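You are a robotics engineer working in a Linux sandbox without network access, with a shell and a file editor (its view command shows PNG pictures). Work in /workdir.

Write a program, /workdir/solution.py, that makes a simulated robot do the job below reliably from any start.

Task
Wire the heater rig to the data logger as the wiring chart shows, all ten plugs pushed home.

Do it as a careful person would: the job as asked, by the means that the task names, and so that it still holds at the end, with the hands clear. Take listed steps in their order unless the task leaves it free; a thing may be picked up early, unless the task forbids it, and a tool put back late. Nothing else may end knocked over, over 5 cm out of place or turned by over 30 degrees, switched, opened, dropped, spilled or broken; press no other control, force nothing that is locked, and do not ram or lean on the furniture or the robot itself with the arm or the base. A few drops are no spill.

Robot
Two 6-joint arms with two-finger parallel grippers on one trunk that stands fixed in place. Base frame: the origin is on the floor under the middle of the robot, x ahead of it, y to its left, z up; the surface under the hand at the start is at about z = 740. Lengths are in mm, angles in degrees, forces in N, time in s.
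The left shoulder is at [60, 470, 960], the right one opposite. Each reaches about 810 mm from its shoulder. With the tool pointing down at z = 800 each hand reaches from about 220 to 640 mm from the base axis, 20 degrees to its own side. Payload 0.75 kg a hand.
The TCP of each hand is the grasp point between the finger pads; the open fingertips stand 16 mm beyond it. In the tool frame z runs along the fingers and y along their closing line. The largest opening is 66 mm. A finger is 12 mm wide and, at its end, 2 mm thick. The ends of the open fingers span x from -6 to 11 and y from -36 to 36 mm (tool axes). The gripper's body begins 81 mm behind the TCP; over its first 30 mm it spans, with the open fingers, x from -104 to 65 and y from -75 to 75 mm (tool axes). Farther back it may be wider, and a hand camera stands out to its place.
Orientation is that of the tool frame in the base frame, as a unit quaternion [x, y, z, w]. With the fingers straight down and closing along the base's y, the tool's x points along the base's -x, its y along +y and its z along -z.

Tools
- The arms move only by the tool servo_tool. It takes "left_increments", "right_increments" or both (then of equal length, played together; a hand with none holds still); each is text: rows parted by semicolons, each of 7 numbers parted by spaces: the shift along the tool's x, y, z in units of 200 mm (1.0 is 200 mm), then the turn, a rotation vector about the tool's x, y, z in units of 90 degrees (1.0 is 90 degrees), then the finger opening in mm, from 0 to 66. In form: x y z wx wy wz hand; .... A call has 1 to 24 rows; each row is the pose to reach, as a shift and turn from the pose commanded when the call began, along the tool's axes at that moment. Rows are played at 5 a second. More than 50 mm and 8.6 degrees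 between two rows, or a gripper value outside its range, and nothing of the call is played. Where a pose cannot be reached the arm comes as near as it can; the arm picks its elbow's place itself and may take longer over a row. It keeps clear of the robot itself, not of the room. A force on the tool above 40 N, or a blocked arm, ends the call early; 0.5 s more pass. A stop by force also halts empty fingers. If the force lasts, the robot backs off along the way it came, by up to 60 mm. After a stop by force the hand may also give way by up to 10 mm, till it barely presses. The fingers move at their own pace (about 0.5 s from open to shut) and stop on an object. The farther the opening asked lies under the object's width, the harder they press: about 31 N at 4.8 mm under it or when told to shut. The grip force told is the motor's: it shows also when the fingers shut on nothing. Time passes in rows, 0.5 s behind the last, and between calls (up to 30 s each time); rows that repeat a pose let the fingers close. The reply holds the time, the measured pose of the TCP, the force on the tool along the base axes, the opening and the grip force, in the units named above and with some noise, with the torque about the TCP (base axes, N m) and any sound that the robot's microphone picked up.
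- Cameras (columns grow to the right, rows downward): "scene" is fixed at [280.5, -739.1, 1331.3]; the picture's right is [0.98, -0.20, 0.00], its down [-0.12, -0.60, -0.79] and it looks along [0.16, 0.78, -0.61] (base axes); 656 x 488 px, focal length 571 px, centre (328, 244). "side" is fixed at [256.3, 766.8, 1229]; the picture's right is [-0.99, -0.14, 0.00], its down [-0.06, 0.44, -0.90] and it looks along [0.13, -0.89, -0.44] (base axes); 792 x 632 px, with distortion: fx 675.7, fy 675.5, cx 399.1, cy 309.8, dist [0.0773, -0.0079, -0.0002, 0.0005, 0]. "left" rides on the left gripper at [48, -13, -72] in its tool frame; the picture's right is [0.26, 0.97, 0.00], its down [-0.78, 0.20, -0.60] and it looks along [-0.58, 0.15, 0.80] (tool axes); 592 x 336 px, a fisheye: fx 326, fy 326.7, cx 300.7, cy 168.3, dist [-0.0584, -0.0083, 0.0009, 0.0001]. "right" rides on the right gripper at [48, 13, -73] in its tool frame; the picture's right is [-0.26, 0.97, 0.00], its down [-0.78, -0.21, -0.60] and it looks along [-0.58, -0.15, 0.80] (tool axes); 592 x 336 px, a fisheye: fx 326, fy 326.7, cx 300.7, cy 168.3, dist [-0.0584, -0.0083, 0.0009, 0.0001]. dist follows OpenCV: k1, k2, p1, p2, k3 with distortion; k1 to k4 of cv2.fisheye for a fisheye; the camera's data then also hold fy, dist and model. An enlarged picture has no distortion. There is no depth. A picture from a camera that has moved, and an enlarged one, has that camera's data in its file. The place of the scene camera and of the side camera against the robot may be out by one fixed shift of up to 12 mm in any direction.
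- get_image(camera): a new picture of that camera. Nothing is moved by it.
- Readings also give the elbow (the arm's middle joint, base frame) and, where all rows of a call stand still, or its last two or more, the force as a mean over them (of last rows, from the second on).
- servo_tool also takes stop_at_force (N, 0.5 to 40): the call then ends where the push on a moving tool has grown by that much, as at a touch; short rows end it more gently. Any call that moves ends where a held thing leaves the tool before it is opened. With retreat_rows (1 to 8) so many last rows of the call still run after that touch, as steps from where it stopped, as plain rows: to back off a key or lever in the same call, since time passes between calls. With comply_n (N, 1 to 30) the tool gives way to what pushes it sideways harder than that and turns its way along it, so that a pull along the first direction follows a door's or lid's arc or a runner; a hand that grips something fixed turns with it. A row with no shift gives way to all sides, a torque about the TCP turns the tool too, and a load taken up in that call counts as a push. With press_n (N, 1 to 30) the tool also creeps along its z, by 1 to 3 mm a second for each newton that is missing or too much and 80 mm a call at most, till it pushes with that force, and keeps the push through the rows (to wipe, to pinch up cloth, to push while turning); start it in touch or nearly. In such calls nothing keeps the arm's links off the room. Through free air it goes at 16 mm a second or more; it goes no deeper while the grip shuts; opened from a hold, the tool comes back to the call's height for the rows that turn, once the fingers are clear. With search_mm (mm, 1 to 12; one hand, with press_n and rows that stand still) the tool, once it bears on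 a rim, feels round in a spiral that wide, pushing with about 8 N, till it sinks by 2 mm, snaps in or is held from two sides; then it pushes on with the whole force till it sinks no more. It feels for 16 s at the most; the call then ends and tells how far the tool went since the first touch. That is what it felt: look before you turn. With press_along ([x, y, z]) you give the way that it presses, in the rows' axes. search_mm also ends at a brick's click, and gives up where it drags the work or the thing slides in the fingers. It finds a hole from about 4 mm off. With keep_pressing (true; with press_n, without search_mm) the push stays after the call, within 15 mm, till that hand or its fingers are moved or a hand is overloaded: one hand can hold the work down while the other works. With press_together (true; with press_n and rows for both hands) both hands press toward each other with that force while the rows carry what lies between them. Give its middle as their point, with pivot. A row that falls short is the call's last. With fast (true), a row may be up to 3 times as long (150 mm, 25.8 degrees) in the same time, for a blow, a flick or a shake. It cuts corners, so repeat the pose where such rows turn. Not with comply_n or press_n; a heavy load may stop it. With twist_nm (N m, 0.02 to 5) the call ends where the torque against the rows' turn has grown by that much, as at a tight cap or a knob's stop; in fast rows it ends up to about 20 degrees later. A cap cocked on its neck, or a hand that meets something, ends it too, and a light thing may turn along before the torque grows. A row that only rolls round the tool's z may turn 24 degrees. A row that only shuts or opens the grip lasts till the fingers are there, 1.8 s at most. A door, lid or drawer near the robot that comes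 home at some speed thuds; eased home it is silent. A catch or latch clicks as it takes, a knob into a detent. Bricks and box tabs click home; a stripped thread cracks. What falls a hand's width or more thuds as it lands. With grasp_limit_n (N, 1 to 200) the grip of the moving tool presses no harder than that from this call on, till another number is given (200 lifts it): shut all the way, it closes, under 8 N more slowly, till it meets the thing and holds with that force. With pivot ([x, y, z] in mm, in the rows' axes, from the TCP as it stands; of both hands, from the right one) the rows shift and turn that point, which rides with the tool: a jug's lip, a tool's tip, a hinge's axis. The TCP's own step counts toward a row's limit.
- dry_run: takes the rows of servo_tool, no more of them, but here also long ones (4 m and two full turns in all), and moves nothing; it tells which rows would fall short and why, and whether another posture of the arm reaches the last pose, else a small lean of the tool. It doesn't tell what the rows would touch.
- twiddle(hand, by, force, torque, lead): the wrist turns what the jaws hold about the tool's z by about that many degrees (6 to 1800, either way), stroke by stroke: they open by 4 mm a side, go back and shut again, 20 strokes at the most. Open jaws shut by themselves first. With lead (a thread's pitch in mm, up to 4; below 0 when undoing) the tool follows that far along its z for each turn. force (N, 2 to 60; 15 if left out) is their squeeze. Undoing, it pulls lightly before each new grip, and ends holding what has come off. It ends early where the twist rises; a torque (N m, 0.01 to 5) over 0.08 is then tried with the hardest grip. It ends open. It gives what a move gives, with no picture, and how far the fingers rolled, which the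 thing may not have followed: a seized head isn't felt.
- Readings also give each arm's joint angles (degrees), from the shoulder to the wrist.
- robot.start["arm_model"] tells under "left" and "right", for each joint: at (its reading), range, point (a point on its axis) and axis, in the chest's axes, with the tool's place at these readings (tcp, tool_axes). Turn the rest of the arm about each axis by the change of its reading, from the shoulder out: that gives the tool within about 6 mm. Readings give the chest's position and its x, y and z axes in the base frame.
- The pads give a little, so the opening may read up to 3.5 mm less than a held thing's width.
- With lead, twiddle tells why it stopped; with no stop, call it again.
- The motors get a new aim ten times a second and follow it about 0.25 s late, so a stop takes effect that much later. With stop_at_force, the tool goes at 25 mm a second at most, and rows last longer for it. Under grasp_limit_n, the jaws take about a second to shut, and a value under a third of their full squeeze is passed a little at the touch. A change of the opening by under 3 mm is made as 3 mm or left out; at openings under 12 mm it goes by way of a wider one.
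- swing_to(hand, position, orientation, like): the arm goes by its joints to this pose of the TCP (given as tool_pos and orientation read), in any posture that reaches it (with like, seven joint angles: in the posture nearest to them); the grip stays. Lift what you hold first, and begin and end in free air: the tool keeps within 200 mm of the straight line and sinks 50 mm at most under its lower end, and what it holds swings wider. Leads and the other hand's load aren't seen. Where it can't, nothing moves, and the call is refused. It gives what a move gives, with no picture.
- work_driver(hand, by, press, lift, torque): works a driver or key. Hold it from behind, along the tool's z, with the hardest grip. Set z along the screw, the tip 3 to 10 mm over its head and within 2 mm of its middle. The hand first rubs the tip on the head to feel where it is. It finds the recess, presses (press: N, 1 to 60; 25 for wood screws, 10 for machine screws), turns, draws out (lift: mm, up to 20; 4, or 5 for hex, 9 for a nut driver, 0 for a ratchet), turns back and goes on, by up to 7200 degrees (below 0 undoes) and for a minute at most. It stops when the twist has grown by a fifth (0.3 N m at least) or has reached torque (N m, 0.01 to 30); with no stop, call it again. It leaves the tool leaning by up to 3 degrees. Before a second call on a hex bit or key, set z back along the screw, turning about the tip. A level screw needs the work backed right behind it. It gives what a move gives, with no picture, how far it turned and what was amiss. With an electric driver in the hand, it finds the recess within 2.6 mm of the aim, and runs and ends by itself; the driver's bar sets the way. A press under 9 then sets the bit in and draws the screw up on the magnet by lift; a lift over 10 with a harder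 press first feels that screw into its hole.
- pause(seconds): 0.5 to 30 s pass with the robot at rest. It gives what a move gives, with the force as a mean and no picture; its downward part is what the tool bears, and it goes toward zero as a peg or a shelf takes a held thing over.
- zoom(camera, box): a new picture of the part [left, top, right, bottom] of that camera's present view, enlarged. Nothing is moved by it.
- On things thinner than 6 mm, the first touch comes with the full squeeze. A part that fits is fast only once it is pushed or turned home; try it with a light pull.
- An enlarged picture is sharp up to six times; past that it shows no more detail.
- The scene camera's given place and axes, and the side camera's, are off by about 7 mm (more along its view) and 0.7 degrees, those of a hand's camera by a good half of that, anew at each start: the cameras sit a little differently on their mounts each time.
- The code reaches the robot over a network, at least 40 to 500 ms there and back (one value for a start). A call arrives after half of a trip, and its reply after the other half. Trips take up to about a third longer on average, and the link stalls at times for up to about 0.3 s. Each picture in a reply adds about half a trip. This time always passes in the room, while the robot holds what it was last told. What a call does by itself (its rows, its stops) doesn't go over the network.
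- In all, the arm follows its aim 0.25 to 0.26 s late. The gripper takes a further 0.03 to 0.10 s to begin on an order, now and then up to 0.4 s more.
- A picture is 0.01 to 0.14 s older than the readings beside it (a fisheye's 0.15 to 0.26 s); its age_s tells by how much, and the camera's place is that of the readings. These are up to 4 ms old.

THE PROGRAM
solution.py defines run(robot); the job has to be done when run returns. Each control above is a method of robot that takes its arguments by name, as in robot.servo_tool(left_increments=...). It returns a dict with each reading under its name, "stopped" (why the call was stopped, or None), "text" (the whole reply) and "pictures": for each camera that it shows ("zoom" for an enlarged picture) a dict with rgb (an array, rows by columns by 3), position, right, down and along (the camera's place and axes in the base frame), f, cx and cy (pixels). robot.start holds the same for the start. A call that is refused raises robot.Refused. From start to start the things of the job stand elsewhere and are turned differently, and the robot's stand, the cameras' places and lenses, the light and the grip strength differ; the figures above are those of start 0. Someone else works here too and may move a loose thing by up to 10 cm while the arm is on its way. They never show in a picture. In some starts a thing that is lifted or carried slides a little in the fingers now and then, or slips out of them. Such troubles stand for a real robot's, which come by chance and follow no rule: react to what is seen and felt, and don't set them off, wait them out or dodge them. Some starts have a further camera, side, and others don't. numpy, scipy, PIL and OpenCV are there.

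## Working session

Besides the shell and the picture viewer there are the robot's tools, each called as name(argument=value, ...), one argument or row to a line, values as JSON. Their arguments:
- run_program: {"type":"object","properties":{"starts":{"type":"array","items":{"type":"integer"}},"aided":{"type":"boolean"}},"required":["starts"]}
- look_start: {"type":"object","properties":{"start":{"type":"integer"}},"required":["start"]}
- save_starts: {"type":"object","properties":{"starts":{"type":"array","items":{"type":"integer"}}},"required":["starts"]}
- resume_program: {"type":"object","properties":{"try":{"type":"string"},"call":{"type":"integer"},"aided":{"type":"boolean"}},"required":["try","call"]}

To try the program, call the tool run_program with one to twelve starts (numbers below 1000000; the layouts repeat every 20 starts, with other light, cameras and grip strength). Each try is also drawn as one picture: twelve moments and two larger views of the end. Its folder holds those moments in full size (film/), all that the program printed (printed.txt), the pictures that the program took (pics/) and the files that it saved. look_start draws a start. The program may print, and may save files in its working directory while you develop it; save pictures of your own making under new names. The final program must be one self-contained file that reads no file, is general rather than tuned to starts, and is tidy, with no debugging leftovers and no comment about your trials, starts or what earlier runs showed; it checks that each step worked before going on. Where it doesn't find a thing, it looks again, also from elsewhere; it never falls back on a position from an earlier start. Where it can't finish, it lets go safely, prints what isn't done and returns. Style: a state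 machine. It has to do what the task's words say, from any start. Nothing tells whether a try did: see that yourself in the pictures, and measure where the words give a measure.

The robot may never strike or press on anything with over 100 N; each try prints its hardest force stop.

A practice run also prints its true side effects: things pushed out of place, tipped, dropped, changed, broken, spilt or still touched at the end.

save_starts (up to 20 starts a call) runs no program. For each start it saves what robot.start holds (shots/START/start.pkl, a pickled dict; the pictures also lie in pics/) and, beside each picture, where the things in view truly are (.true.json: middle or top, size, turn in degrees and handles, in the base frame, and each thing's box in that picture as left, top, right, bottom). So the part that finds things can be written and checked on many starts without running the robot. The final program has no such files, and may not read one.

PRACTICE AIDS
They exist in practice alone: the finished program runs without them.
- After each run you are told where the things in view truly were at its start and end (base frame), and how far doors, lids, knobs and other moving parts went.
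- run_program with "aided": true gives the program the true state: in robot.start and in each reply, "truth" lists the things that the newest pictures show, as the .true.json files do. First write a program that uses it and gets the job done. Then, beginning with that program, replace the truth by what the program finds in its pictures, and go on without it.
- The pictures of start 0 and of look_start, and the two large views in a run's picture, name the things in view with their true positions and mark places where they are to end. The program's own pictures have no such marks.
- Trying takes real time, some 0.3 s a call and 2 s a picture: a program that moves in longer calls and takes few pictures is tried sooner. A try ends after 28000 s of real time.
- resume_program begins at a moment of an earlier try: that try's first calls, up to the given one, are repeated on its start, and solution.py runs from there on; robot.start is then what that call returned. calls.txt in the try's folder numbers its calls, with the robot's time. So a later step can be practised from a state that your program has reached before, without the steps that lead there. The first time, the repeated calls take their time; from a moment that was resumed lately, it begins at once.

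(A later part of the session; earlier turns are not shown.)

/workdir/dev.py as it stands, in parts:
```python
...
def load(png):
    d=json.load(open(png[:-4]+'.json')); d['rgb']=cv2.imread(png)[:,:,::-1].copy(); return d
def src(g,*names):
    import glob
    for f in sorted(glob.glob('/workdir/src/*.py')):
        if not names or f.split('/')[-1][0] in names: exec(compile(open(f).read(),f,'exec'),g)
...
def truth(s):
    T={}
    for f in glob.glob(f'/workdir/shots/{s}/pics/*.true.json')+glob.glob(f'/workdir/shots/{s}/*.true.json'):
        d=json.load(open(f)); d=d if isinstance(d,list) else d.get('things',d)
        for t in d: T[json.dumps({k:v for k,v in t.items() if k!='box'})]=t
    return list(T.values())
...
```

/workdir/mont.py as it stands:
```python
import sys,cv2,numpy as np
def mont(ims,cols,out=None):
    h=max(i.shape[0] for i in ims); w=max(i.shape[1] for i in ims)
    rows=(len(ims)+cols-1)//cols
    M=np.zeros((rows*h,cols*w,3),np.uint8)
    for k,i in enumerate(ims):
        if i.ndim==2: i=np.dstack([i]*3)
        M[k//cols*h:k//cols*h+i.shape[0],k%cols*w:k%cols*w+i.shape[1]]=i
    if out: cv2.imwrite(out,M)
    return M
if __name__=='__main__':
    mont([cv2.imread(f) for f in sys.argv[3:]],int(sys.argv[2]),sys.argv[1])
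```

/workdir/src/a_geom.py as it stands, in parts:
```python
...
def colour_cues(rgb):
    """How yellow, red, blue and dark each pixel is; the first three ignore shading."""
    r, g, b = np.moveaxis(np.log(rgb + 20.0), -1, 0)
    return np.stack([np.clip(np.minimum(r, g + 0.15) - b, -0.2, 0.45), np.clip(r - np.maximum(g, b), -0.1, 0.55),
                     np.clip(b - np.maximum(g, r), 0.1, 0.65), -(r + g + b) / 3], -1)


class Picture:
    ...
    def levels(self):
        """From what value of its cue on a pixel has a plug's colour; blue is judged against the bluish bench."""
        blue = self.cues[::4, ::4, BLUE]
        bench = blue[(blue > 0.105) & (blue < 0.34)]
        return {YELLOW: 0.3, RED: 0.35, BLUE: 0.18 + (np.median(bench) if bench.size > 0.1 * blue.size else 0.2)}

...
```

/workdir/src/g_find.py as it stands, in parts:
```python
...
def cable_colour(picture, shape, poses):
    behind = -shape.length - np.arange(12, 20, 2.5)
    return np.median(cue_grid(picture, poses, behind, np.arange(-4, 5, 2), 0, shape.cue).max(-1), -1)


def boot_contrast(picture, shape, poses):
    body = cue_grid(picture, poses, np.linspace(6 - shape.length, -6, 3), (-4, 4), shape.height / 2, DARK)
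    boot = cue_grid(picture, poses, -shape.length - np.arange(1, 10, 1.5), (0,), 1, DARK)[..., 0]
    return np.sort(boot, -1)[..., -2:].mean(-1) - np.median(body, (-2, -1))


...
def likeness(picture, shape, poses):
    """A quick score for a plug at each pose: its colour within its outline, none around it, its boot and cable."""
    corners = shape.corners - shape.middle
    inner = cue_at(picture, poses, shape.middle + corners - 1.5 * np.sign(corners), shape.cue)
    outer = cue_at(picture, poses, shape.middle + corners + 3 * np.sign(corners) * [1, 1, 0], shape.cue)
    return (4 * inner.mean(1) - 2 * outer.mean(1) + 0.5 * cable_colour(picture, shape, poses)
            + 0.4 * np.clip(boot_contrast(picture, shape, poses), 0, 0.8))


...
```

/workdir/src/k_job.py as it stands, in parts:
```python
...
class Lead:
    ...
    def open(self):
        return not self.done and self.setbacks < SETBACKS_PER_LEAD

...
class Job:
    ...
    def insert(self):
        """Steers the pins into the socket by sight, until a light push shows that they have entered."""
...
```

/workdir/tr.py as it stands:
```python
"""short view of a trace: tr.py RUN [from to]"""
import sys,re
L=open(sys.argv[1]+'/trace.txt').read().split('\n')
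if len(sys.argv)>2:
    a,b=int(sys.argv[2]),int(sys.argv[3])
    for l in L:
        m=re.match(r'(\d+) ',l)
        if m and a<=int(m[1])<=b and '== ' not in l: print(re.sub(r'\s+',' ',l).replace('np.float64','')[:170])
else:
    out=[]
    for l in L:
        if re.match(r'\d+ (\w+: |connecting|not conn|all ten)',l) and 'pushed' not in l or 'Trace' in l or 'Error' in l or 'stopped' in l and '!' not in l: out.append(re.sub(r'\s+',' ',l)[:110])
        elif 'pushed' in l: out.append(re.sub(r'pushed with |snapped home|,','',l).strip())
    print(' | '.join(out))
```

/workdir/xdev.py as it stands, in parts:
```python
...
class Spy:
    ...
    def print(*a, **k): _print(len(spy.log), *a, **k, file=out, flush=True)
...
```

```bash
cd /workdir && export OMP_NUM_THREADS=1 OPENBLAS_NUM_THREADS=1 && python tr.py runs/013_start46 260 640 | grep "slid\|wide\|grip\|down\|shapes" | cut -c1-120 | head -50; python tr.py runs/013_start40 0 525 | grep "slid\|wide\|grip\|down\|shapes\|moves" | cut -c1-120 | head -60
```

```text
272 grip 1.2 [21, 25, -16, 5.5, 1.4, True, False] roll 0 [489.7 134.1 747.6] [89.8 0.6 0.7]
278 down 0.5 [-2.3 -1.7 0.5] [-5.8 6.6 1.5]
281 shapes [0.92, 0.68] 12.8
285 grip 0.4 [21, 25, 6, 5.5, 1.4, True, False] roll 0 [ 488.5 -358.3 746.7] [-90.7 0.5 -1.3]
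290 down -0.6 [-0.8 0.3 -0.6] [-4. -1.9 2.2]
293 shapes [0.92, 0.77] 13.0
299 slid [ 0.4 0.3 1.2 0.2 -4.4 0.6]
312 slid [-0.2 -0.1 -0.9 -0.3 2.2 -0.2]
350 grip 1.4 [21, 25, 0, 5.5, 4.6, True, False] roll 0 [ 391.3 -218.8 747.6] [-98.3 1.2 -3.1]
355 down 0.1 [-0.6 -3.4 0.1] [-5.2 -4.5 1. ]
358 slid [ 4.3 -0.6 0.3 -0.4 -0.7 -0.2]
366 grip 0.0 [21, 25, 0, 5.5, 1.4, True, False] roll 0 [465.8 236.5 747.5] [78.9 0.1 1.2]
371 down 0.6 [1.1 1.6 0.6] [-4.6 4.8 2.5]
374 slid [ 2.7 -0.3 0.9 0.5 -0.5 -0.5]
378 wide 0.22 0.81
378 slid [ 3.6 -0.5 1.5 -0.2 -0.3 -1.7]
413 slid [-1. 0.3 -1.7 0.4 3.9 0.6]
449 grip 1.6 [21, 25, 0, 5.5, 4.6, True, False] roll 0 [422. 103.8 747.3] [79.2 0.5 3.3]
454 down -0.0 [ 1.6 2.4 -0. ] [-4.7 6. 2. ]
479 grip 0.7 [21, 25, 0, 5.5, 1.4, True, False] roll 0 [422.6 104.9 745.6] [80.3 -1.2 0.3]
489 grip 1.1 [21, 25, -6, 5.5, 1.4, True, False] roll 0 [420.7 103.6 748.9] [ 79.9 0.7 -10.5]
494 down 0.9 [-0.3 2.9 0.9] [-2.1 1.6 2.1]
497 shapes [0.75, 0.7] 12.8
497 slid [ 4.4 -0.1 1.8 -0.4 -2.1 -0. ]
501 grip 0.1 [21, 25, 0, 5.5, 1.4, True, False] roll 0 [ 405.5 -378. 746.4] [-100.2 1.3 -3.6]
506 down 0.9 [ 0.6 -0.3 0.9] [0.3 1.5 2.6]
509 shapes [0.96, 0.77] 12.8
515 wide 0.52 0.24
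517 wide 0.56 0.47
519 wide 0.55 0.43
522 wide 0.52 0.32
524 wide 0.5 0.29
526 wide 0.48 0.28
528 wide 0.53 0.51
584 grip 0.0 [21, 25, 0, 5.5, 1.4, True, False] roll 0 [ 329.9 -283.8 747.9] [-93.6 0.8 -1.3]
589 down -0.7 [-0.1 -0.1 -0.7] [-3.2 -2.1 2.6]
596 grip 0.0 [21, 25, 0, 5.5, 1.4, True, False] roll 0 [362.9 211.5 747.9] [86.3 1.3 1.2]
601 down -0.5 [-0.4 3. -0.5] [-1. 2.2 2.4]
604 slid [ 3.4 0.2 0.1 -0.1 -1.1 0.4]
48 grip 0.3 [21, 18, 0, 5.5, 1.4, True, False] roll 0 [ 464.9 -184. 747.4] [-87.3 0.1 -1.4]
55 down 0.8 [ 1.2 -0.7 0.8] [-1.6 -1.9 2.7]
58 shapes [0.96, 0.83] 13.0
62 grip 0.0 [21, 25, 0, 5.5, 1.4, True, False] roll 0 [448.7 310.3 747.8] [91.7 -0.1 1.2]
67 down 0.2 [-0.9 -0.1 0.2] [0.5 0.1 0.9]
70 shapes [1.0, 0.75] 13.0
74 slid [ 0.1 -0.1 0.4 -0.4 -2.3 -0.1]
132 grip 0.4 [21, 18, 0, 5.5, 1.4, True, False] roll 0 [486.1 145.1 746. ] [69.6 -0.9 4. ]
139 down 0.2 [0.6 2.7 0.2] [-7.1 6.6 2. ]
142 shapes [1.0, 0.88] 13.0
142 slid [ 3.9 -0.1 0.2 -0.3 -1. -0.3]
146 grip 0.1 [21, 25, 0, 5.5, 1.4, True, False] roll 0 [ 420. -330.2 747. ] [-96.8 0.7 -2.8]
151 down 0.9 [ 0.1 -0.6 0.9] [-1. 0.3 6.7]
154 shapes [0.96, 0.74] 13.0
171 slid [-0.4 -0.2 -0.8 0.2 2. -0.4]
228 grip 0.6 [21, 25, 0, 5.5, 1.4, True, False] roll 0 [ 406.4 -217. 747.7] [-85.8 0.9 -1.3]
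233 down -0.7 [ 0.7 -0.1 -0.7] [-4.6 -3.4 2.9]
241 moves [(34, 34, 490), (1, 1, 494), (1, 1, 413)]
244 grip 0.0 [21, 25, 0, 5.5, 1.4, True, False] roll 0 [375.9 242.8 748.6] [92.9 0.1 1.5]
249 down 0.2 [ 0.6 -0.2 0.2] [ 0.6 -0.5 2.4]
327 grip 0.0 [21, 25, 0, 5.5, 1.4, True, False] roll 0 [355.1 163.3 748.9] [90.8 0. 1.3]
332 down -0.3 [ 2.3 0.9 -0.3] [-4.3 6.2 1.1]
340 moves [(32, 32, 489), (5, 5, 445)]
343 grip 0.0 [21, 25, 0, 5.5, 1.4, True, False] roll 0 [ 328.9 -299.2 747.3] [-89.6 0.7 -2.1]
348 down -0.4 [ 1. 1.6 -0.4] [-0.7 0. 1.8]
456 grip 0.0 [21, 25, 0, 5.5, 1.4, True, False] roll 0 [ 309.6 -252.2 748. ] [-86.4 -0.1 -1.7]
463 down -0.4 [-1.9 -1. -0.4] [-3.9 -3.6 2.3]
470 grip 0.0 [21, 25, 0, 5.5, 1.4, True, False] roll 0 [309.8 240.4 748.5] [89.5 0.2 1.6]
477 down -0.9 [-2.3 -0.3 -0.9] [-3.5 4. 3.1]
```

```bash
cd /workdir && head -40 t22.py; ls shots | tr '\n' ' '; python - <<'E'
import sys; sys.path.insert(0,'/workdir')
from dev import *
for t in truth(6)[:30]: print({k:v for k,v in t.items() if k!='box'})
E
```

```text
from t20 import *
def feats(p,shape,pose):
    L=shape.length
    g=lambda xs,ys,z,cue: cue_at(p,pose,[(x,y,z) for x in xs for y in ys],cue).reshape(len(xs),len(ys))
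    body=np.median(g(np.linspace(-L+4,-4,6),np.linspace(-.3,.3,3)*shape.width,shape.height/2,DARK))
    around=np.median(np.r_[g(np.linspace(-L-12,12,9),np.array([-1,1])*(shape.width/2+14),-6,DARK).ravel()])
    boot=np.sort(g(-L-np.arange(1.,10),[-1.5,0,1.5],1,DARK).max(1))[-3:].mean()
    cable=np.median(g(-L-np.arange(12.,20,1.5),np.arange(-4,4.1,1),0,shape.cue).max(1))
    pins=[]
    for y,r in shape.pins:
        xs=np.linspace(shape.pin_length*.45,shape.pin_length*.9,4)
        pins.append(np.median(np.minimum(g(xs,[y-r-2.2],0,DARK),g(xs,[y+r+2.2],0,DARK))[:,0]-g(xs,y+np.linspace(-r,r,5),1,DARK).min(1)))
    return boot-around,boot-body,cable,min(pins),max(pins)
def one(s):
    d=f'runs/012_start{s}'; T=truths(d); out=[]
    for c,p in tops(d).items():
        mask(p)
        for name,shape in KIND.items():
            for px in thick_spots(p,shape):
                middle = p.on_plane(px, np.array([0, 0, TABLE_Z + shape.height / 2 + 1]), UP)
                m=[t for t in T if t['name']==name and norm(np.array(t['centre'])[:2]-middle[:2])<20]
                if m:
                    for flip in (0,180):
                        pose,share=shape.fit(p,frame(middle,m[0]['yaw']+90+flip)@shift(17),(5,3,2,1),hidden=p.hidden,spread=(6,6,4,8,8,15))
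                        if in_view(p,apply(pose,shape.outline)).all(): out.append((shape.name,'flip' if flip else 'true',s,c,share,*feats(p,shape,pose)))
                else:
                    guesses = [frame(middle, yaw) @ shift(shape.length / 2 + slide) for yaw in range(0, 360, 10) for slide in (0, -6, 6)]
                    sc=np.array([likeness(p,shape,g) for g in guesses])
                    for k in np.argsort(-sc)[:2]:
                        pose,share=shape.fit(p,guesses[k],(5,3,2,1),hidden=p.hidden,spread=(6,6,4,8,8,15))
                        if share>.45 and in_view(p,apply(pose,shape.outline)).mean()>.8: out.append((shape.name,'false',s,c,share,*feats(p,shape,pose)))
    return out
if __name__=='__main__':
    from multiprocessing import Pool
    O=[o for r in Pool(2).map(one,range(21,33)) for o in r]; pickle.dump(O,open('v/feats.pkl','wb'))
    for k in('yellow','red','blue'):
        for w in('true','flip','false'):
            A=np.array([o[4:] for o in O if o[:2]==(k,w)])
            if len(A): print(k,w,len(A)); print(np.percentile(A,[0,3,50,97,100],axis=0))
0 1 10 11 12 13 14 15 16 17 18 19 2 3 4 5 6 7 8 9 {'name': 'thermocouple lead', 'centre': [349.0, -32.0, 742.0], 'corners': [[363.0, 190.0, 746.0], [336.0, -254.0, 746.0], [336.0, -254.0, 746.0], [363.0, 190.0, 746.0]], 'top_z': 746.0}
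{'name': 'thermocouple plug', 'centre': [364.0, 217.0, 746.0], 'size': [25.0, 13.0, 57.0], 'yaw': -3.0, 'tilt': 90, 'foot_top_z': [740.0, 753.0]}
{'name': 'thermocouple plug', 'centre': [334.0, -281.0, 746.0], 'size': [25.0, 13.0, 57.0], 'yaw': 177.0, 'tilt': 90, 'foot_top_z': [740.0, 753.0]}
{'name': 'thermocouple lead', 'centre': [475.0, -197.0, 743.0], 'corners': [[510.0, 20.0, 747.0], [455.0, -419.0, 746.0], [455.0, -419.0, 746.0], [510.0, 20.0, 747.0]], 'top_z': 747.0}
{'name': 'thermocouple plug', 'centre': [518.0, 47.0, 747.0], 'size': [25.0, 13.0, 57.0], 'yaw': -16.0, 'tilt': 89, 'foot_top_z': [740.0, 754.0]}
{'name': 'thermocouple plug', 'centre': [452.0, -446.0, 746.0], 'size': [25.0, 13.0, 57.0], 'yaw': 175.0, 'tilt': 90, 'foot_top_z': [740.0, 753.0]}
{'name': 'thermocouple lead', 'centre': [432.0, 27.0, 743.0], 'corners': [[468.0, 243.0, 746.0], [405.0, -189.0, 746.0], [405.0, -189.0, 746.0], [468.0, 243.0, 746.0]], 'top_z': 747.0}
{'name': 'thermocouple plug', 'centre': [472.0, 270.0, 746.0], 'size': [25.0, 13.0, 57.0], 'yaw': -8.0, 'tilt': 90, 'foot_top_z': [740.0, 753.0]}
{'name': 'thermocouple plug', 'centre': [404.0, -217.0, 746.0], 'size': [25.0, 13.0, 57.0], 'yaw': 178.0, 'tilt': 90, 'foot_top_z': [740.0, 753.0]}
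{'name': 'heater lead', 'centre': [414.0, -113.0, 744.0], 'corners': [[423.0, 107.0, 747.0], [423.0, 107.0, 747.0], [413.0, -335.0, 746.0], [413.0, -335.0, 746.0]], 'top_z': 747.0}
{'name': 'heater plug', 'centre': [428.0, 132.0, 746.0], 'size': [14.0, 13.0, 54.0], 'yaw': -13.0, 'tilt': 90, 'foot_top_z': [740.0, 753.0]}
{'name': 'heater plug', 'centre': [413.0, -361.0, 746.0], 'size': [14.0, 13.0, 54.0], 'yaw': 179.0, 'tilt': 90, 'foot_top_z': [740.0, 753.0]}
{'name': 'fan lead', 'centre': [494.0, -109.0, 742.0], 'corners': [[492.0, 113.0, 746.0], [492.0, 113.0, 746.0], [494.0, -330.0, 746.0], [494.0, -330.0, 746.0]], 'top_z': 746.0}
{'name': 'fan plug', 'centre': [492.0, 141.0, 746.0], 'size': [14.0, 13.0, 58.0], 'yaw': 0.0, 'tilt': 90, 'foot_top_z': [740.0, 753.0]}
{'name': 'fan plug', 'centre': [494.0, -358.0, 746.0], 'size': [14.0, 13.0, 58.0], 'yaw': -180.0, 'tilt': 90, 'foot_top_z': [740.0, 753.0]}
```

```bash
cd /workdir && python - <<'E'
import pickle
s,log=pickle.load(open('/workdir/runs/013_start46/log.pkl','rb'))
import collections
print(collections.Counter((f,str(r.get('heard'))) for f,k,r in log))
print([ (f,list(r.keys())) for f,k,r in log if f=='zoom'][0])
print([r['text'] for f,k,r in log if f=='zoom'][0])
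E
python - <<'E'
import re
def sub(f,a,b,n=1):
    p='/workdir/src/'+f; s=open(p).read(); assert s.count(a)>=1,(f,a); assert n!=1 or s.count(a)==1,(f,a,s.count(a)); open(p,'w').write(s.replace(a,b))
sub('a_geom.py','- b, -0.2, 0.45), np.clip(r - np.maximum(g, b), -0.1, 0.55)','- b, -0.2, 0.7), np.clip(r - np.maximum(g, b), -0.1, 0.75)')
E
export OMP_NUM_THREADS=1 OPENBLAS_NUM_THREADS=1; time python t20.py 2>&1 | tail -12
```

```text
Counter({('servo_tool', 'None'): 592, ('zoom', 'None'): 219, ('pause', 'None'): 41, ('servo_tool', 'snap'): 10, ('get_image', 'None'): 4})
('zoom', ['stopped', 'text', '1.37 times; it has an f, cx and cy of its own', 'pictures'])
1.37 times; it has an f, cx and cy of its own

The above exception was the direct cause of the following exception:

Traceback (most recent call last):
  File "/workdir/t20.py", line 38, in <module>
    R=Pool(2).map(one,range(21,33)); O=[o for r in R for o in r[0]]
AttributeError: 'Lying' object has no attribute 'share'
real	0m3.107s
user	0m4.539s
sys	0m0.838s
```

```bash
cd /workdir && cat t20.py | sed -n 1,50p | cut -c1-220; sed -i 's/\.share/.rating/g' t20.py; export OMP_NUM_THREADS=1 OPENBLAS_NUM_THREADS=1; time python t20.py 2>&1 | tail -12 | cut -c1-200
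```

```text
from dev import *
import sys,time
src(globals())
def truths(d):
    start,log=pickle.load(open(d+'/log.pkl','rb')); T={}
    for r in [start]+[l[2] for l in log]:
        for t in r.get('truth') or []:
            if 'plug' in t['name']: T[(t['name'],tuple(np.round(np.array(t['centre'])/8)))]=t
    return list(T.values())
KIND={'thermocouple plug':THERMOCOUPLE,'heater plug':HEATER,'fan plug':FAN}
def tops(d):
    L=looks(d,globals()); return {c:p for c,p in L.items() if p.info['ends']}
def mask(p):
    panels=make_panels()
    for a,b in zip(panels,p.info['panels']): a.pose=b
    patches = [apply(panel.pose @ panel.socket(index), [(0, y, z) for y in (-15, 15) for z in (-10, 10)]) for panel in panels for index in range(5)]
    p.hidden=cover(p,patches,2); return panels
def one(s):
    d=f'runs/012_start{s}'; T=truths(d); out=[]; t0=time.time(); n=0
    for c,p in tops(d).items():
        panels=mask(p); n+=1
        for name,kind in KIND.items():
            F=find_plugs(p,kind); used=[]
            for t in T:
                if t['name']!=name: continue
                pose=frame(t['centre'],t['yaw']+90)@shift(17+(44-kind.pin_length)/2-17)
                mid=apply(pose,kind.middle); vis=in_view(p,apply(pose,kind.outline)).mean()
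                m=[f for f in F if norm((f.middle-mid)[:2])<20]
                used+=m
                if m:
                    f=m[0]; a=angles(f.pose)
                    out.append(('hit',s,c,kind.name,vis,f.share,f.shape is not kind,*(f.middle-mid),wrap(a[0]-t['yaw']-90),a[1],a[2]))
                elif vis>0.9: out.append(('miss',s,c,kind.name,vis,*mid))
            out+=[('false',s,c,kind.name,f.share,*f.middle) for f in F if f not in used]
    return out,(time.time()-t0)/n
if __name__=='__main__':
    from multiprocessing import Pool
    R=Pool(2).map(one,range(21,33)); O=[o for r in R for o in r[0]]
    f=lambda o:' '.join(f'{v:.2f}' if isinstance(v,float) and abs(v)<1.01 else f'{v:.0f}' if isinstance(v,float) else str(v) for v in o)
    H=[o for o in O if o[0]=='hit']
    bad=[o for o in H if o[6] or abs(o[9])>5 or abs(o[10])>6 or abs(o[11])>8 or abs(o[12])>12]
    print('hits',len(H),'bad',len(bad),'miss',sum(o[0]=='miss' for o in O),'false',sum(o[0]=='false' for o in O),'s/pic',np.mean([r[1] for r in R]))
    for k in('yellow','red','blue'): print(k,np.percentile([o[5] for o in H if o[3]==k],[1,5,25,50]), np.std([o[9:] for o in H if o[3]==k],0),np.mean([o[9:] for o in H if o[3]==k],0))
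    for o in bad[:25]: print(f(o))
    for o in [o for o in O if o[0]=='miss'][:25]+[o for o in O if o[0]=='false'][:25]: print(f(o))
blue [1.16 1.31 1.36 1.4 ] [0.97 0.62 1.51 1.3 ] [ 0.23  0.12  0.54 -0.16]
hit 22 51 yellow 1.00 1 False -5 -5 -0.81 -0.90 0.70 -12
hit 27 53 yellow 1.00 1 False 2 -7 5 -0.51 0.97 -1
hit 27 61 yellow 0.93 0.92 True 8 -7 8 -1 2 -0.07
hit 28 51 yellow 1.00 1 True -0.21 3 6 3 -7 -8
hit 30 59 yellow 0.71 1 True 9 0.34 6 0.09 -1 3
miss 23 61 red 0.90 509 -376 746
miss 24 40 red 0.90 438 175 746
miss 25 55 red 0.92 540 -355 746
miss 27 57 yellow 1.00 226 -200 746
miss 28 46 yellow 0.95 266 177 746
miss 31 53 yellow 1.00 406 -210 746
real	0m51.764s
user	1m39.084s
sys	0m0.777s
```

```bash
cd /workdir && export OMP_NUM_THREADS=1 OPENBLAS_NUM_THREADS=1; python - <<'E'
def sub(f,a,b,n=1):
    p='/workdir/src/'+f; s=open(p).read(); assert s.count(a)>=1,(f,a); assert n!=1 or s.count(a)==1,(f,a,s.count(a)); open(p,'w').write(s.replace(a,b))
sub('g_find.py','''    return (4 * inner.mean(1) - 2 * outer.mean(1) + 0.5 * cable_colour(picture, shape, poses)
            + 0.4 * np.clip(boot_contrast(picture, shape, poses), 0, 0.8))''','''    inner, outer, cable = (np.minimum(values, picture.levels[shape.cue] + 0.2)
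                           for values in (inner, outer, cable_colour(picture, shape, poses)))
    return 4 * inner.mean(1) - 2 * outer.mean(1) + 0.5 * cable + 0.4 * np.clip(boot_contrast(picture, shape, poses), 0, 0.8)''')
E
python t20.py 2>&1 | cut -c1-200; sed -i 's/- b, -0.2, 0.7), np.clip(r - np.maximum(g, b), -0.1, 0.75)/- b, -0.2, 0.45), np.clip(r - np.maximum(g, b), -0.1, 0.55)/' src/a_geom.py; python t20.py 2>&1 | cut -c1-200
```

```text
hits 489 bad 5 miss 5 false 0 s/pic 0.6919348438580832
yellow [1.07 1.27 1.36 1.39] [1.49 0.66 1.56 2.83] [ 0.94 -0.02  0.2  -0.24]
red [1.2  1.25 1.33 1.38] [1.33 0.53 2.   3.53] [ 0.12 -0.02  0.44 -0.54]
blue [1.16 1.31 1.36 1.4 ] [0.97 0.62 1.51 1.3 ] [ 0.23  0.12  0.54 -0.16]
hit 22 51 yellow 1.00 1 False -5 -5 -0.81 -0.90 0.70 -12
hit 27 53 yellow 1.00 1 False 2 -7 5 -0.51 0.97 -1
hit 27 61 yellow 0.93 0.92 True 8 -7 8 -1 2 -0.07
hit 28 51 yellow 1.00 1 True -0.21 3 6 3 -7 -8
hit 30 59 yellow 0.71 1 True 9 0.35 6 0.12 -1 3
miss 23 61 red 0.90 509 -376 746
miss 24 40 red 0.90 438 175 746
miss 25 55 red 0.92 540 -355 746
miss 28 46 yellow 0.95 266 177 746
miss 31 53 yellow 1.00 406 -210 746
hits 488 bad 9 miss 6 false 0 s/pic 0.6715466015868717
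yellow [1.05 1.29 1.37 1.4 ] [1.44 0.64 1.37 2.27] [ 1.63 -0.    0.32 -0.03]
red [1.22 1.27 1.34 1.4 ] [1.41 0.54 1.95 2.97] [ 0.85 -0.02  0.46 -0.51]
blue [1.16 1.31 1.36 1.4 ] [0.97 0.62 1.51 1.3 ] [ 0.23  0.12  0.54 -0.16]
hit 27 38 yellow 0.91 1 False 8 -8 5 0.40 1 -2
hit 27 51 yellow 1.00 1 False 4 -8 5 -2 3 2
hit 27 53 yellow 1.00 0.96 False 2 -7 5 -0.75 1 -2
hit 27 53 yellow 1.00 1 False 3 -7 5 -0.38 0.61 0.49
hit 27 57 yellow 1.00 1 False 2 -7 6 -1 4 -2
hit 28 51 yellow 1.00 0.99 True -0.41 3 6 4 -8 -6
hit 29 44 yellow 1.00 1 False 0.64 -2 5 -0.33 4 0.72
hit 30 42 yellow 1.00 1 False 2 3 5 0.05 0.56 1
hit 30 59 yellow 0.71 1 True 9 0.37 7 0.06 -1 3
miss 23 61 red 0.90 509 -376 746
miss 24 40 red 0.90 438 175 746
miss 25 55 red 0.92 540 -355 746
miss 27 61 yellow 0.93 237 -275 746
miss 28 46 yellow 0.95 266 177 746
miss 31 53 yellow 1.00 406 -210 746
```

```bash
cd /workdir && wc src/*.py && cat src/a_geom.py
```

```text
  144   622  4896 src/a_geom.py
  132   759  6469 src/b_edges.py
   83   537  4714 src/c_plug.py
  123   772  6830 src/d_face.py
   52   280  2339 src/e_kin.py
   33   199  1498 src/f_fingers.py
  149   942  7588 src/g_find.py
  146   783  6989 src/h_hand.py
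   78   413  3654 src/i_calib.py
  159  1029  7729 src/j_bench.py
  785  4665 39777 src/k_job.py
 1884 11001 92483 total
import functools
import itertools

import cv2
import numpy as np
from scipy.optimize import least_squares, linear_sum_assignment
from scipy.spatial import ConvexHull
from scipy.spatial.transform import Rotation


# ---------------------------------------------------------------- geometry

def frame(pos=(0, 0, 0), yaw=0.0, pitch=0.0, roll=0.0):
    """A 4 x 4 pose from a position and yaw, pitch and roll in degrees."""
    T = np.eye(4)
    T[:3, :3] = Rotation.from_euler("ZYX", [yaw, pitch, roll], degrees=True).as_matrix()
    T[:3, 3] = pos
    return T


def shift(x=0.0, y=0.0, z=0.0):
    T = np.eye(4)
    T[:3, 3] = x, y, z
    return T


def twist(v):
    """A pose from a shift (mm) and a rotation vector (degrees)."""
    T = np.eye(4)
    T[:3, :3] = cv2.Rodrigues(np.radians(np.asarray(v[3:6], float)))[0]
    T[:3, 3] = v[:3]
    return T


def untwist(T):
    return np.r_[T[:3, 3], Rotation.from_matrix(T[:3, :3]).as_rotvec(degrees=True)]


def inv(T):
    U = np.eye(4)
    U[:3, :3] = T[:3, :3].T
    U[:3, 3] = -T[:3, :3].T @ T[:3, 3]
    return U


def apply(T, points):
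    return np.asarray(points, float) @ T[:3, :3].T + T[:3, 3]


def angles(T):
    """Yaw, pitch and roll of a pose, in degrees."""
    return Rotation.from_matrix(T[:3, :3]).as_euler("ZYX", degrees=True)


def wrap(angle):
    return (angle + 180.0) % 360.0 - 180.0


def norm(v):
    return np.linalg.norm(v, axis=-1)


def unit(v):
    return v / np.maximum(norm(v), 1e-9)[..., None]


# ---------------------------------------------------------------- pictures

YELLOW, RED, BLUE, DARK = range(4)


def colour_cues(rgb):
    """How yellow, red, blue and dark each pixel is; the first three ignore shading."""
    r, g, b = np.moveaxis(np.log(rgb + 20.0), -1, 0)
    return np.stack([np.clip(np.minimum(r, g + 0.15) - b, -0.2, 0.45), np.clip(r - np.maximum(g, b), -0.1, 0.55),
                     np.clip(b - np.maximum(g, r), 0.1, 0.65), -(r + g + b) / 3], -1)


class Picture:
    """A picture with its camera model; pose takes camera axes to the base frame."""

    def __init__(self, data):
        self.rgb = np.asarray(data["rgb"], np.float32)
        self.height, self.width = self.rgb.shape[:2]
        self.pose = np.eye(4)
        axes = np.array([data["right"], data["down"], data["along"]], float).T
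        self.pose[:3, :3] = Rotation.from_matrix(axes).as_matrix()
        self.pose[:3, 3] = data["position"]
        self.focal = np.array([data["f"], data.get("fy", data["f"])], float)
        self.centre = np.array([data["cx"], data["cy"]], float) - 0.5
        self.model = data.get("model")
        self.dist = np.asarray(data.get("dist", np.zeros(5)), float)
        self.cues = colour_cues(cv2.GaussianBlur(self.rgb, (0, 0), 0.8))

    def levels(self):
        """From what value of its cue on a pixel has a plug's colour; blue is judged against the bluish bench."""
        blue = self.cues[::4, ::4, BLUE]
        bench = blue[(blue > 0.105) & (blue < 0.34)]
        return {YELLOW: 0.3, RED: 0.35, BLUE: 0.18 + (np.median(bench) if bench.size > 0.1 * blue.size else 0.2)}

    @property
    def eye(self):
        return self.pose[:3, 3]

    def project(self, points):
        v = (np.asarray(points, float) - self.eye) @ self.pose[:3, :3]
        k = self.dist
        if self.model == "fisheye":
            r = np.maximum(norm(v[..., :2]), 1e-9)
            t = np.minimum(np.arctan2(r, v[..., 2]), 1.6)
            s = t * t
            xy = v[..., :2] * (t * (1 + s * (k[0] + s * (k[1] + s * (k[2] + s * k[3])))) / r)[..., None]
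        else:
            xy = v[..., :2] / np.maximum(v[..., 2:], 1e-3)
            s = np.minimum((xy ** 2).sum(-1), 1.5)
            xy = xy * (1 + s * (k[0] + s * k[1]))[..., None]
        return xy * self.focal + self.centre

    def rays(self, pixels):
        xy = (np.asarray(pixels, float) - self.centre) / self.focal
        r = np.maximum(norm(xy), 1e-9)
        k, t = self.dist, r
        for _ in range(8):
            s = t * t
            t = r / (1 + s * (k[0] + s * k[1]))
        if self.model != "fisheye":
            t = np.arctan(t)
        v = np.concatenate([xy * (np.sin(t) / r)[..., None], np.cos(t)[..., None]], -1)
        return v @ self.pose[:3, :3].T

    def on_plane(self, pixels, point, normal):
        rays = self.rays(pixels)
        return self.eye + rays * (((point - self.eye) @ normal) / (rays @ normal))[..., None]

    def inside(self, pixels, margin=2):
        u, v = pixels[..., 0], pixels[..., 1]
        return (u > margin) & (v > margin) & (u < self.width - 1 - margin) & (v < self.height - 1 - margin)


def sample(image, pixels):
    """The image's values at a two-dimensional array of pixel positions."""
    pixels = pixels.astype(np.float32)
    return cv2.remap(image, pixels[..., 0], pixels[..., 1], cv2.INTER_LINEAR, borderMode=cv2.BORDER_REPLICATE)
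```

```bash
cd /workdir && cat src/h_hand.py
```

```text
# ---------------------------------------------------------------- moving the hands

FRICTION_BAND = np.array([0.3, 0.7, 0.38, 0.35, 0.25, 0.4])
STIFFNESS = np.array([1.45, 4.0, 5.0, 0.87, 2.1, 0.5])
FULL_OPENING = 66.0
MAX_ROWS = 24


class Trouble(Exception):
    """A step did not work out as planned."""


class Hand:
    """One arm with its gripper and camera. Its poses are corrected for the joints' zero errors."""

    def __init__(self, robot, name):
        self.robot, self.name = robot, name
        self.side = 1 if name == "left" else -1
        self.chain = Chain(robot.start["arm_model"][name], shift(*robot.start["chest position"]))
        self.offsets = np.zeros(6)
        self.snaps = 0
        self.note(robot.start)
        self.aim = self.joints
        self.sag, self.play, self.strain = np.zeros((3, 6))
        self.opening = FULL_OPENING
        self.lens = Picture(robot.start["pictures"][name])
        self.camera = inv(self.reading) @ self.lens.pose

    def note(self, reply):
        self.reading = shift(*reply[self.name + "_tool_pos"])
        self.reading[:3, :3] = Rotation.from_quat(reply[self.name + "_orientation"]).as_matrix()
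        rounded = np.array(reply[self.name + "_joint angles"])[self.chain.used]
        exact = self.chain.solve(self.reading, rounded)
        self.joints = rounded if exact is None else exact
        self.gap = reply[self.name + "_finger_gap"]
        self.force = np.array(reply[self.name + "_wrist_force"])
        self.snaps += "snap" in str(reply.get("heard"))

    @property
    def pose(self):
        return self.chain.forward(self.joints + self.offsets)[0]

    def reach(self, pose, near=None, bend=12.0):
        """The joint readings at which the hand has this pose with the elbow bent at least so much, or None."""
        joints = self.chain.solve(pose, (self.joints if near is None else near) + self.offsets)
        return None if joints is None or joints[2] < bend else joints - self.offsets

    def route(self, goal, step, near=None):
        """Joint readings along the straight way to a pose, slowing down towards its end."""
        near = self.joints if near is None else near
        start = self.chain.forward(near + self.offsets)[0]
        way = difference(goal, start)
        count = max(1, int(np.ceil(max(norm(way[:3]) / step, norm(way[3:]) / min(6.0, step / 2)))))
        shares = np.arange(1, count + 1) / count
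        if count > 1 and step > 10:
            shares = np.r_[shares[:-1], 1 - 0.45 / count, 1 - 0.15 / count, 1]
        route = [near]
        for share in shares:
            pose = twist(np.r_[start[:3, 3] + share * way[:3], share * way[3:]])
            pose[:3, :3] = pose[:3, :3] @ start[:3, :3]
            route.append(self.reach(pose, route[-1], 3.0))
            if route[-1] is None or np.abs(route[-1] - route[-2]).max() > 25:
                raise Trouble(f"the {self.name} hand cannot reach {np.round(goal[:3, 3])}")
        return route[1:]

    def aims(self, route, push):
        """What to command for a route: ahead of each joint by its friction, and by its give under the push."""
        jacobian = self.chain.forward(route[-1])[1]
        strain = np.degrees(jacobian[:3].T @ push) / 1000 / STIFFNESS
        aims, last, play = [], self.joints, self.play
        for k, joints in enumerate(route, 1):
            moving = np.abs(joints - last) > 0.02
            play = np.where(moving, np.sign(joints - last) * FRICTION_BAND, play)
            aims.append(joints + self.sag + play + self.strain + (strain - self.strain) * k / len(route))
            last = np.where(moving, joints, last)
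        self.strain = strain
        return aims

    def rows(self, aims):
        steps = [untwist(inv(self.chain.forward(self.aim)[0]) @ self.chain.forward(aim)[0]) for aim in aims]
        return ";".join(" ".join(f"{value:.6f}" for value in (*step[:3] / 200, *step[3:] / 90, self.opening))
                        for step in steps)

    def follow(self, aims, reply, in_touch):
        """Keeps account of the command and of where each joint stands within its friction band."""
        last_aim, last_joints = self.aim, self.joints
        self.note(reply)
        if reply["stopped"]:
            self.aim = self.joints
            self.sag, self.play, self.strain = np.zeros((3, 6))
            return
        for aim in aims:
            self.play = np.clip(self.play + aim - self.aim, -FRICTION_BAND, FRICTION_BAND)
            self.aim = aim
        moved = self.joints - last_joints
        freed = (np.abs(moved) > 0.1) & (np.abs(self.aim - last_aim) < 3) & (moved * (self.aim - last_aim) > 0)
        self.play = np.where(freed, np.sign(moved) * FRICTION_BAND, self.play)
        if not in_touch:
            self.sag = self.aim - self.joints - self.play

    def look(self, point=None, field=100.0):
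        """A picture: the whole view, or one enlarged to so many millimetres around a point."""
        if point is None:
            reply = self.robot.get_image(camera=self.name)
        else:
            self.lens.pose = self.pose @ self.camera
            size = np.array([self.lens.width, self.lens.height])
            half = np.clip(self.lens.focal[0] * field / 2 / norm(point - self.lens.eye), 45, size[1] / 2 - 1)
            middle = np.clip(self.lens.project(point), half, size - 1 - half)
            reply = self.robot.zoom(camera=self.name, box=[int(v) for v in (*middle - half, *middle + half)])
        picture = Picture(next(iter(reply["pictures"].values())))
        picture.pose = self.pose @ self.camera
        picture.hidden = finger_mask(picture, self.pose, self.gap)
        return picture


def play(routes, hold=1, push=(0, 0, 0), in_touch=False, least_rows=1):
    """Takes hands along their routes together; at the end they push with the given force."""
    robot = next(iter(routes)).robot
    count = max(least_rows, *(len(route) for route in routes.values()))
    aims = {}
    for hand, route in routes.items():
        along = np.array([hand.joints] + list(route))
        times = np.linspace(0, len(route), count + 1)[1:]
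        route = np.array([np.interp(times, np.arange(len(along)), column) for column in along.T]).T
        aims[hand] = hand.aims(route, np.asarray(push, float))
        aims[hand] += aims[hand][-1:] * hold
    for first in range(0, count + hold, MAX_ROWS):
        part = {hand: aims[hand][first:first + MAX_ROWS] for hand in routes}
        reply = robot.servo_tool(**{hand.name + "_increments": hand.rows(part[hand]) for hand in routes})
        for hand in routes:
            hand.follow(part[hand], reply, in_touch)
        if reply["stopped"]:
            raise Trouble(reply["stopped"])


def move(hand, goal, step=26.0, **options):
    """Takes a hand straight to a pose."""
    play({hand: hand.route(goal, step)}, **options)


def set_opening(hand, opening):
    hand.opening = float(np.clip(opening, 0, FULL_OPENING))
    play({hand: [hand.joints]}, hold=3, in_touch=True)
```

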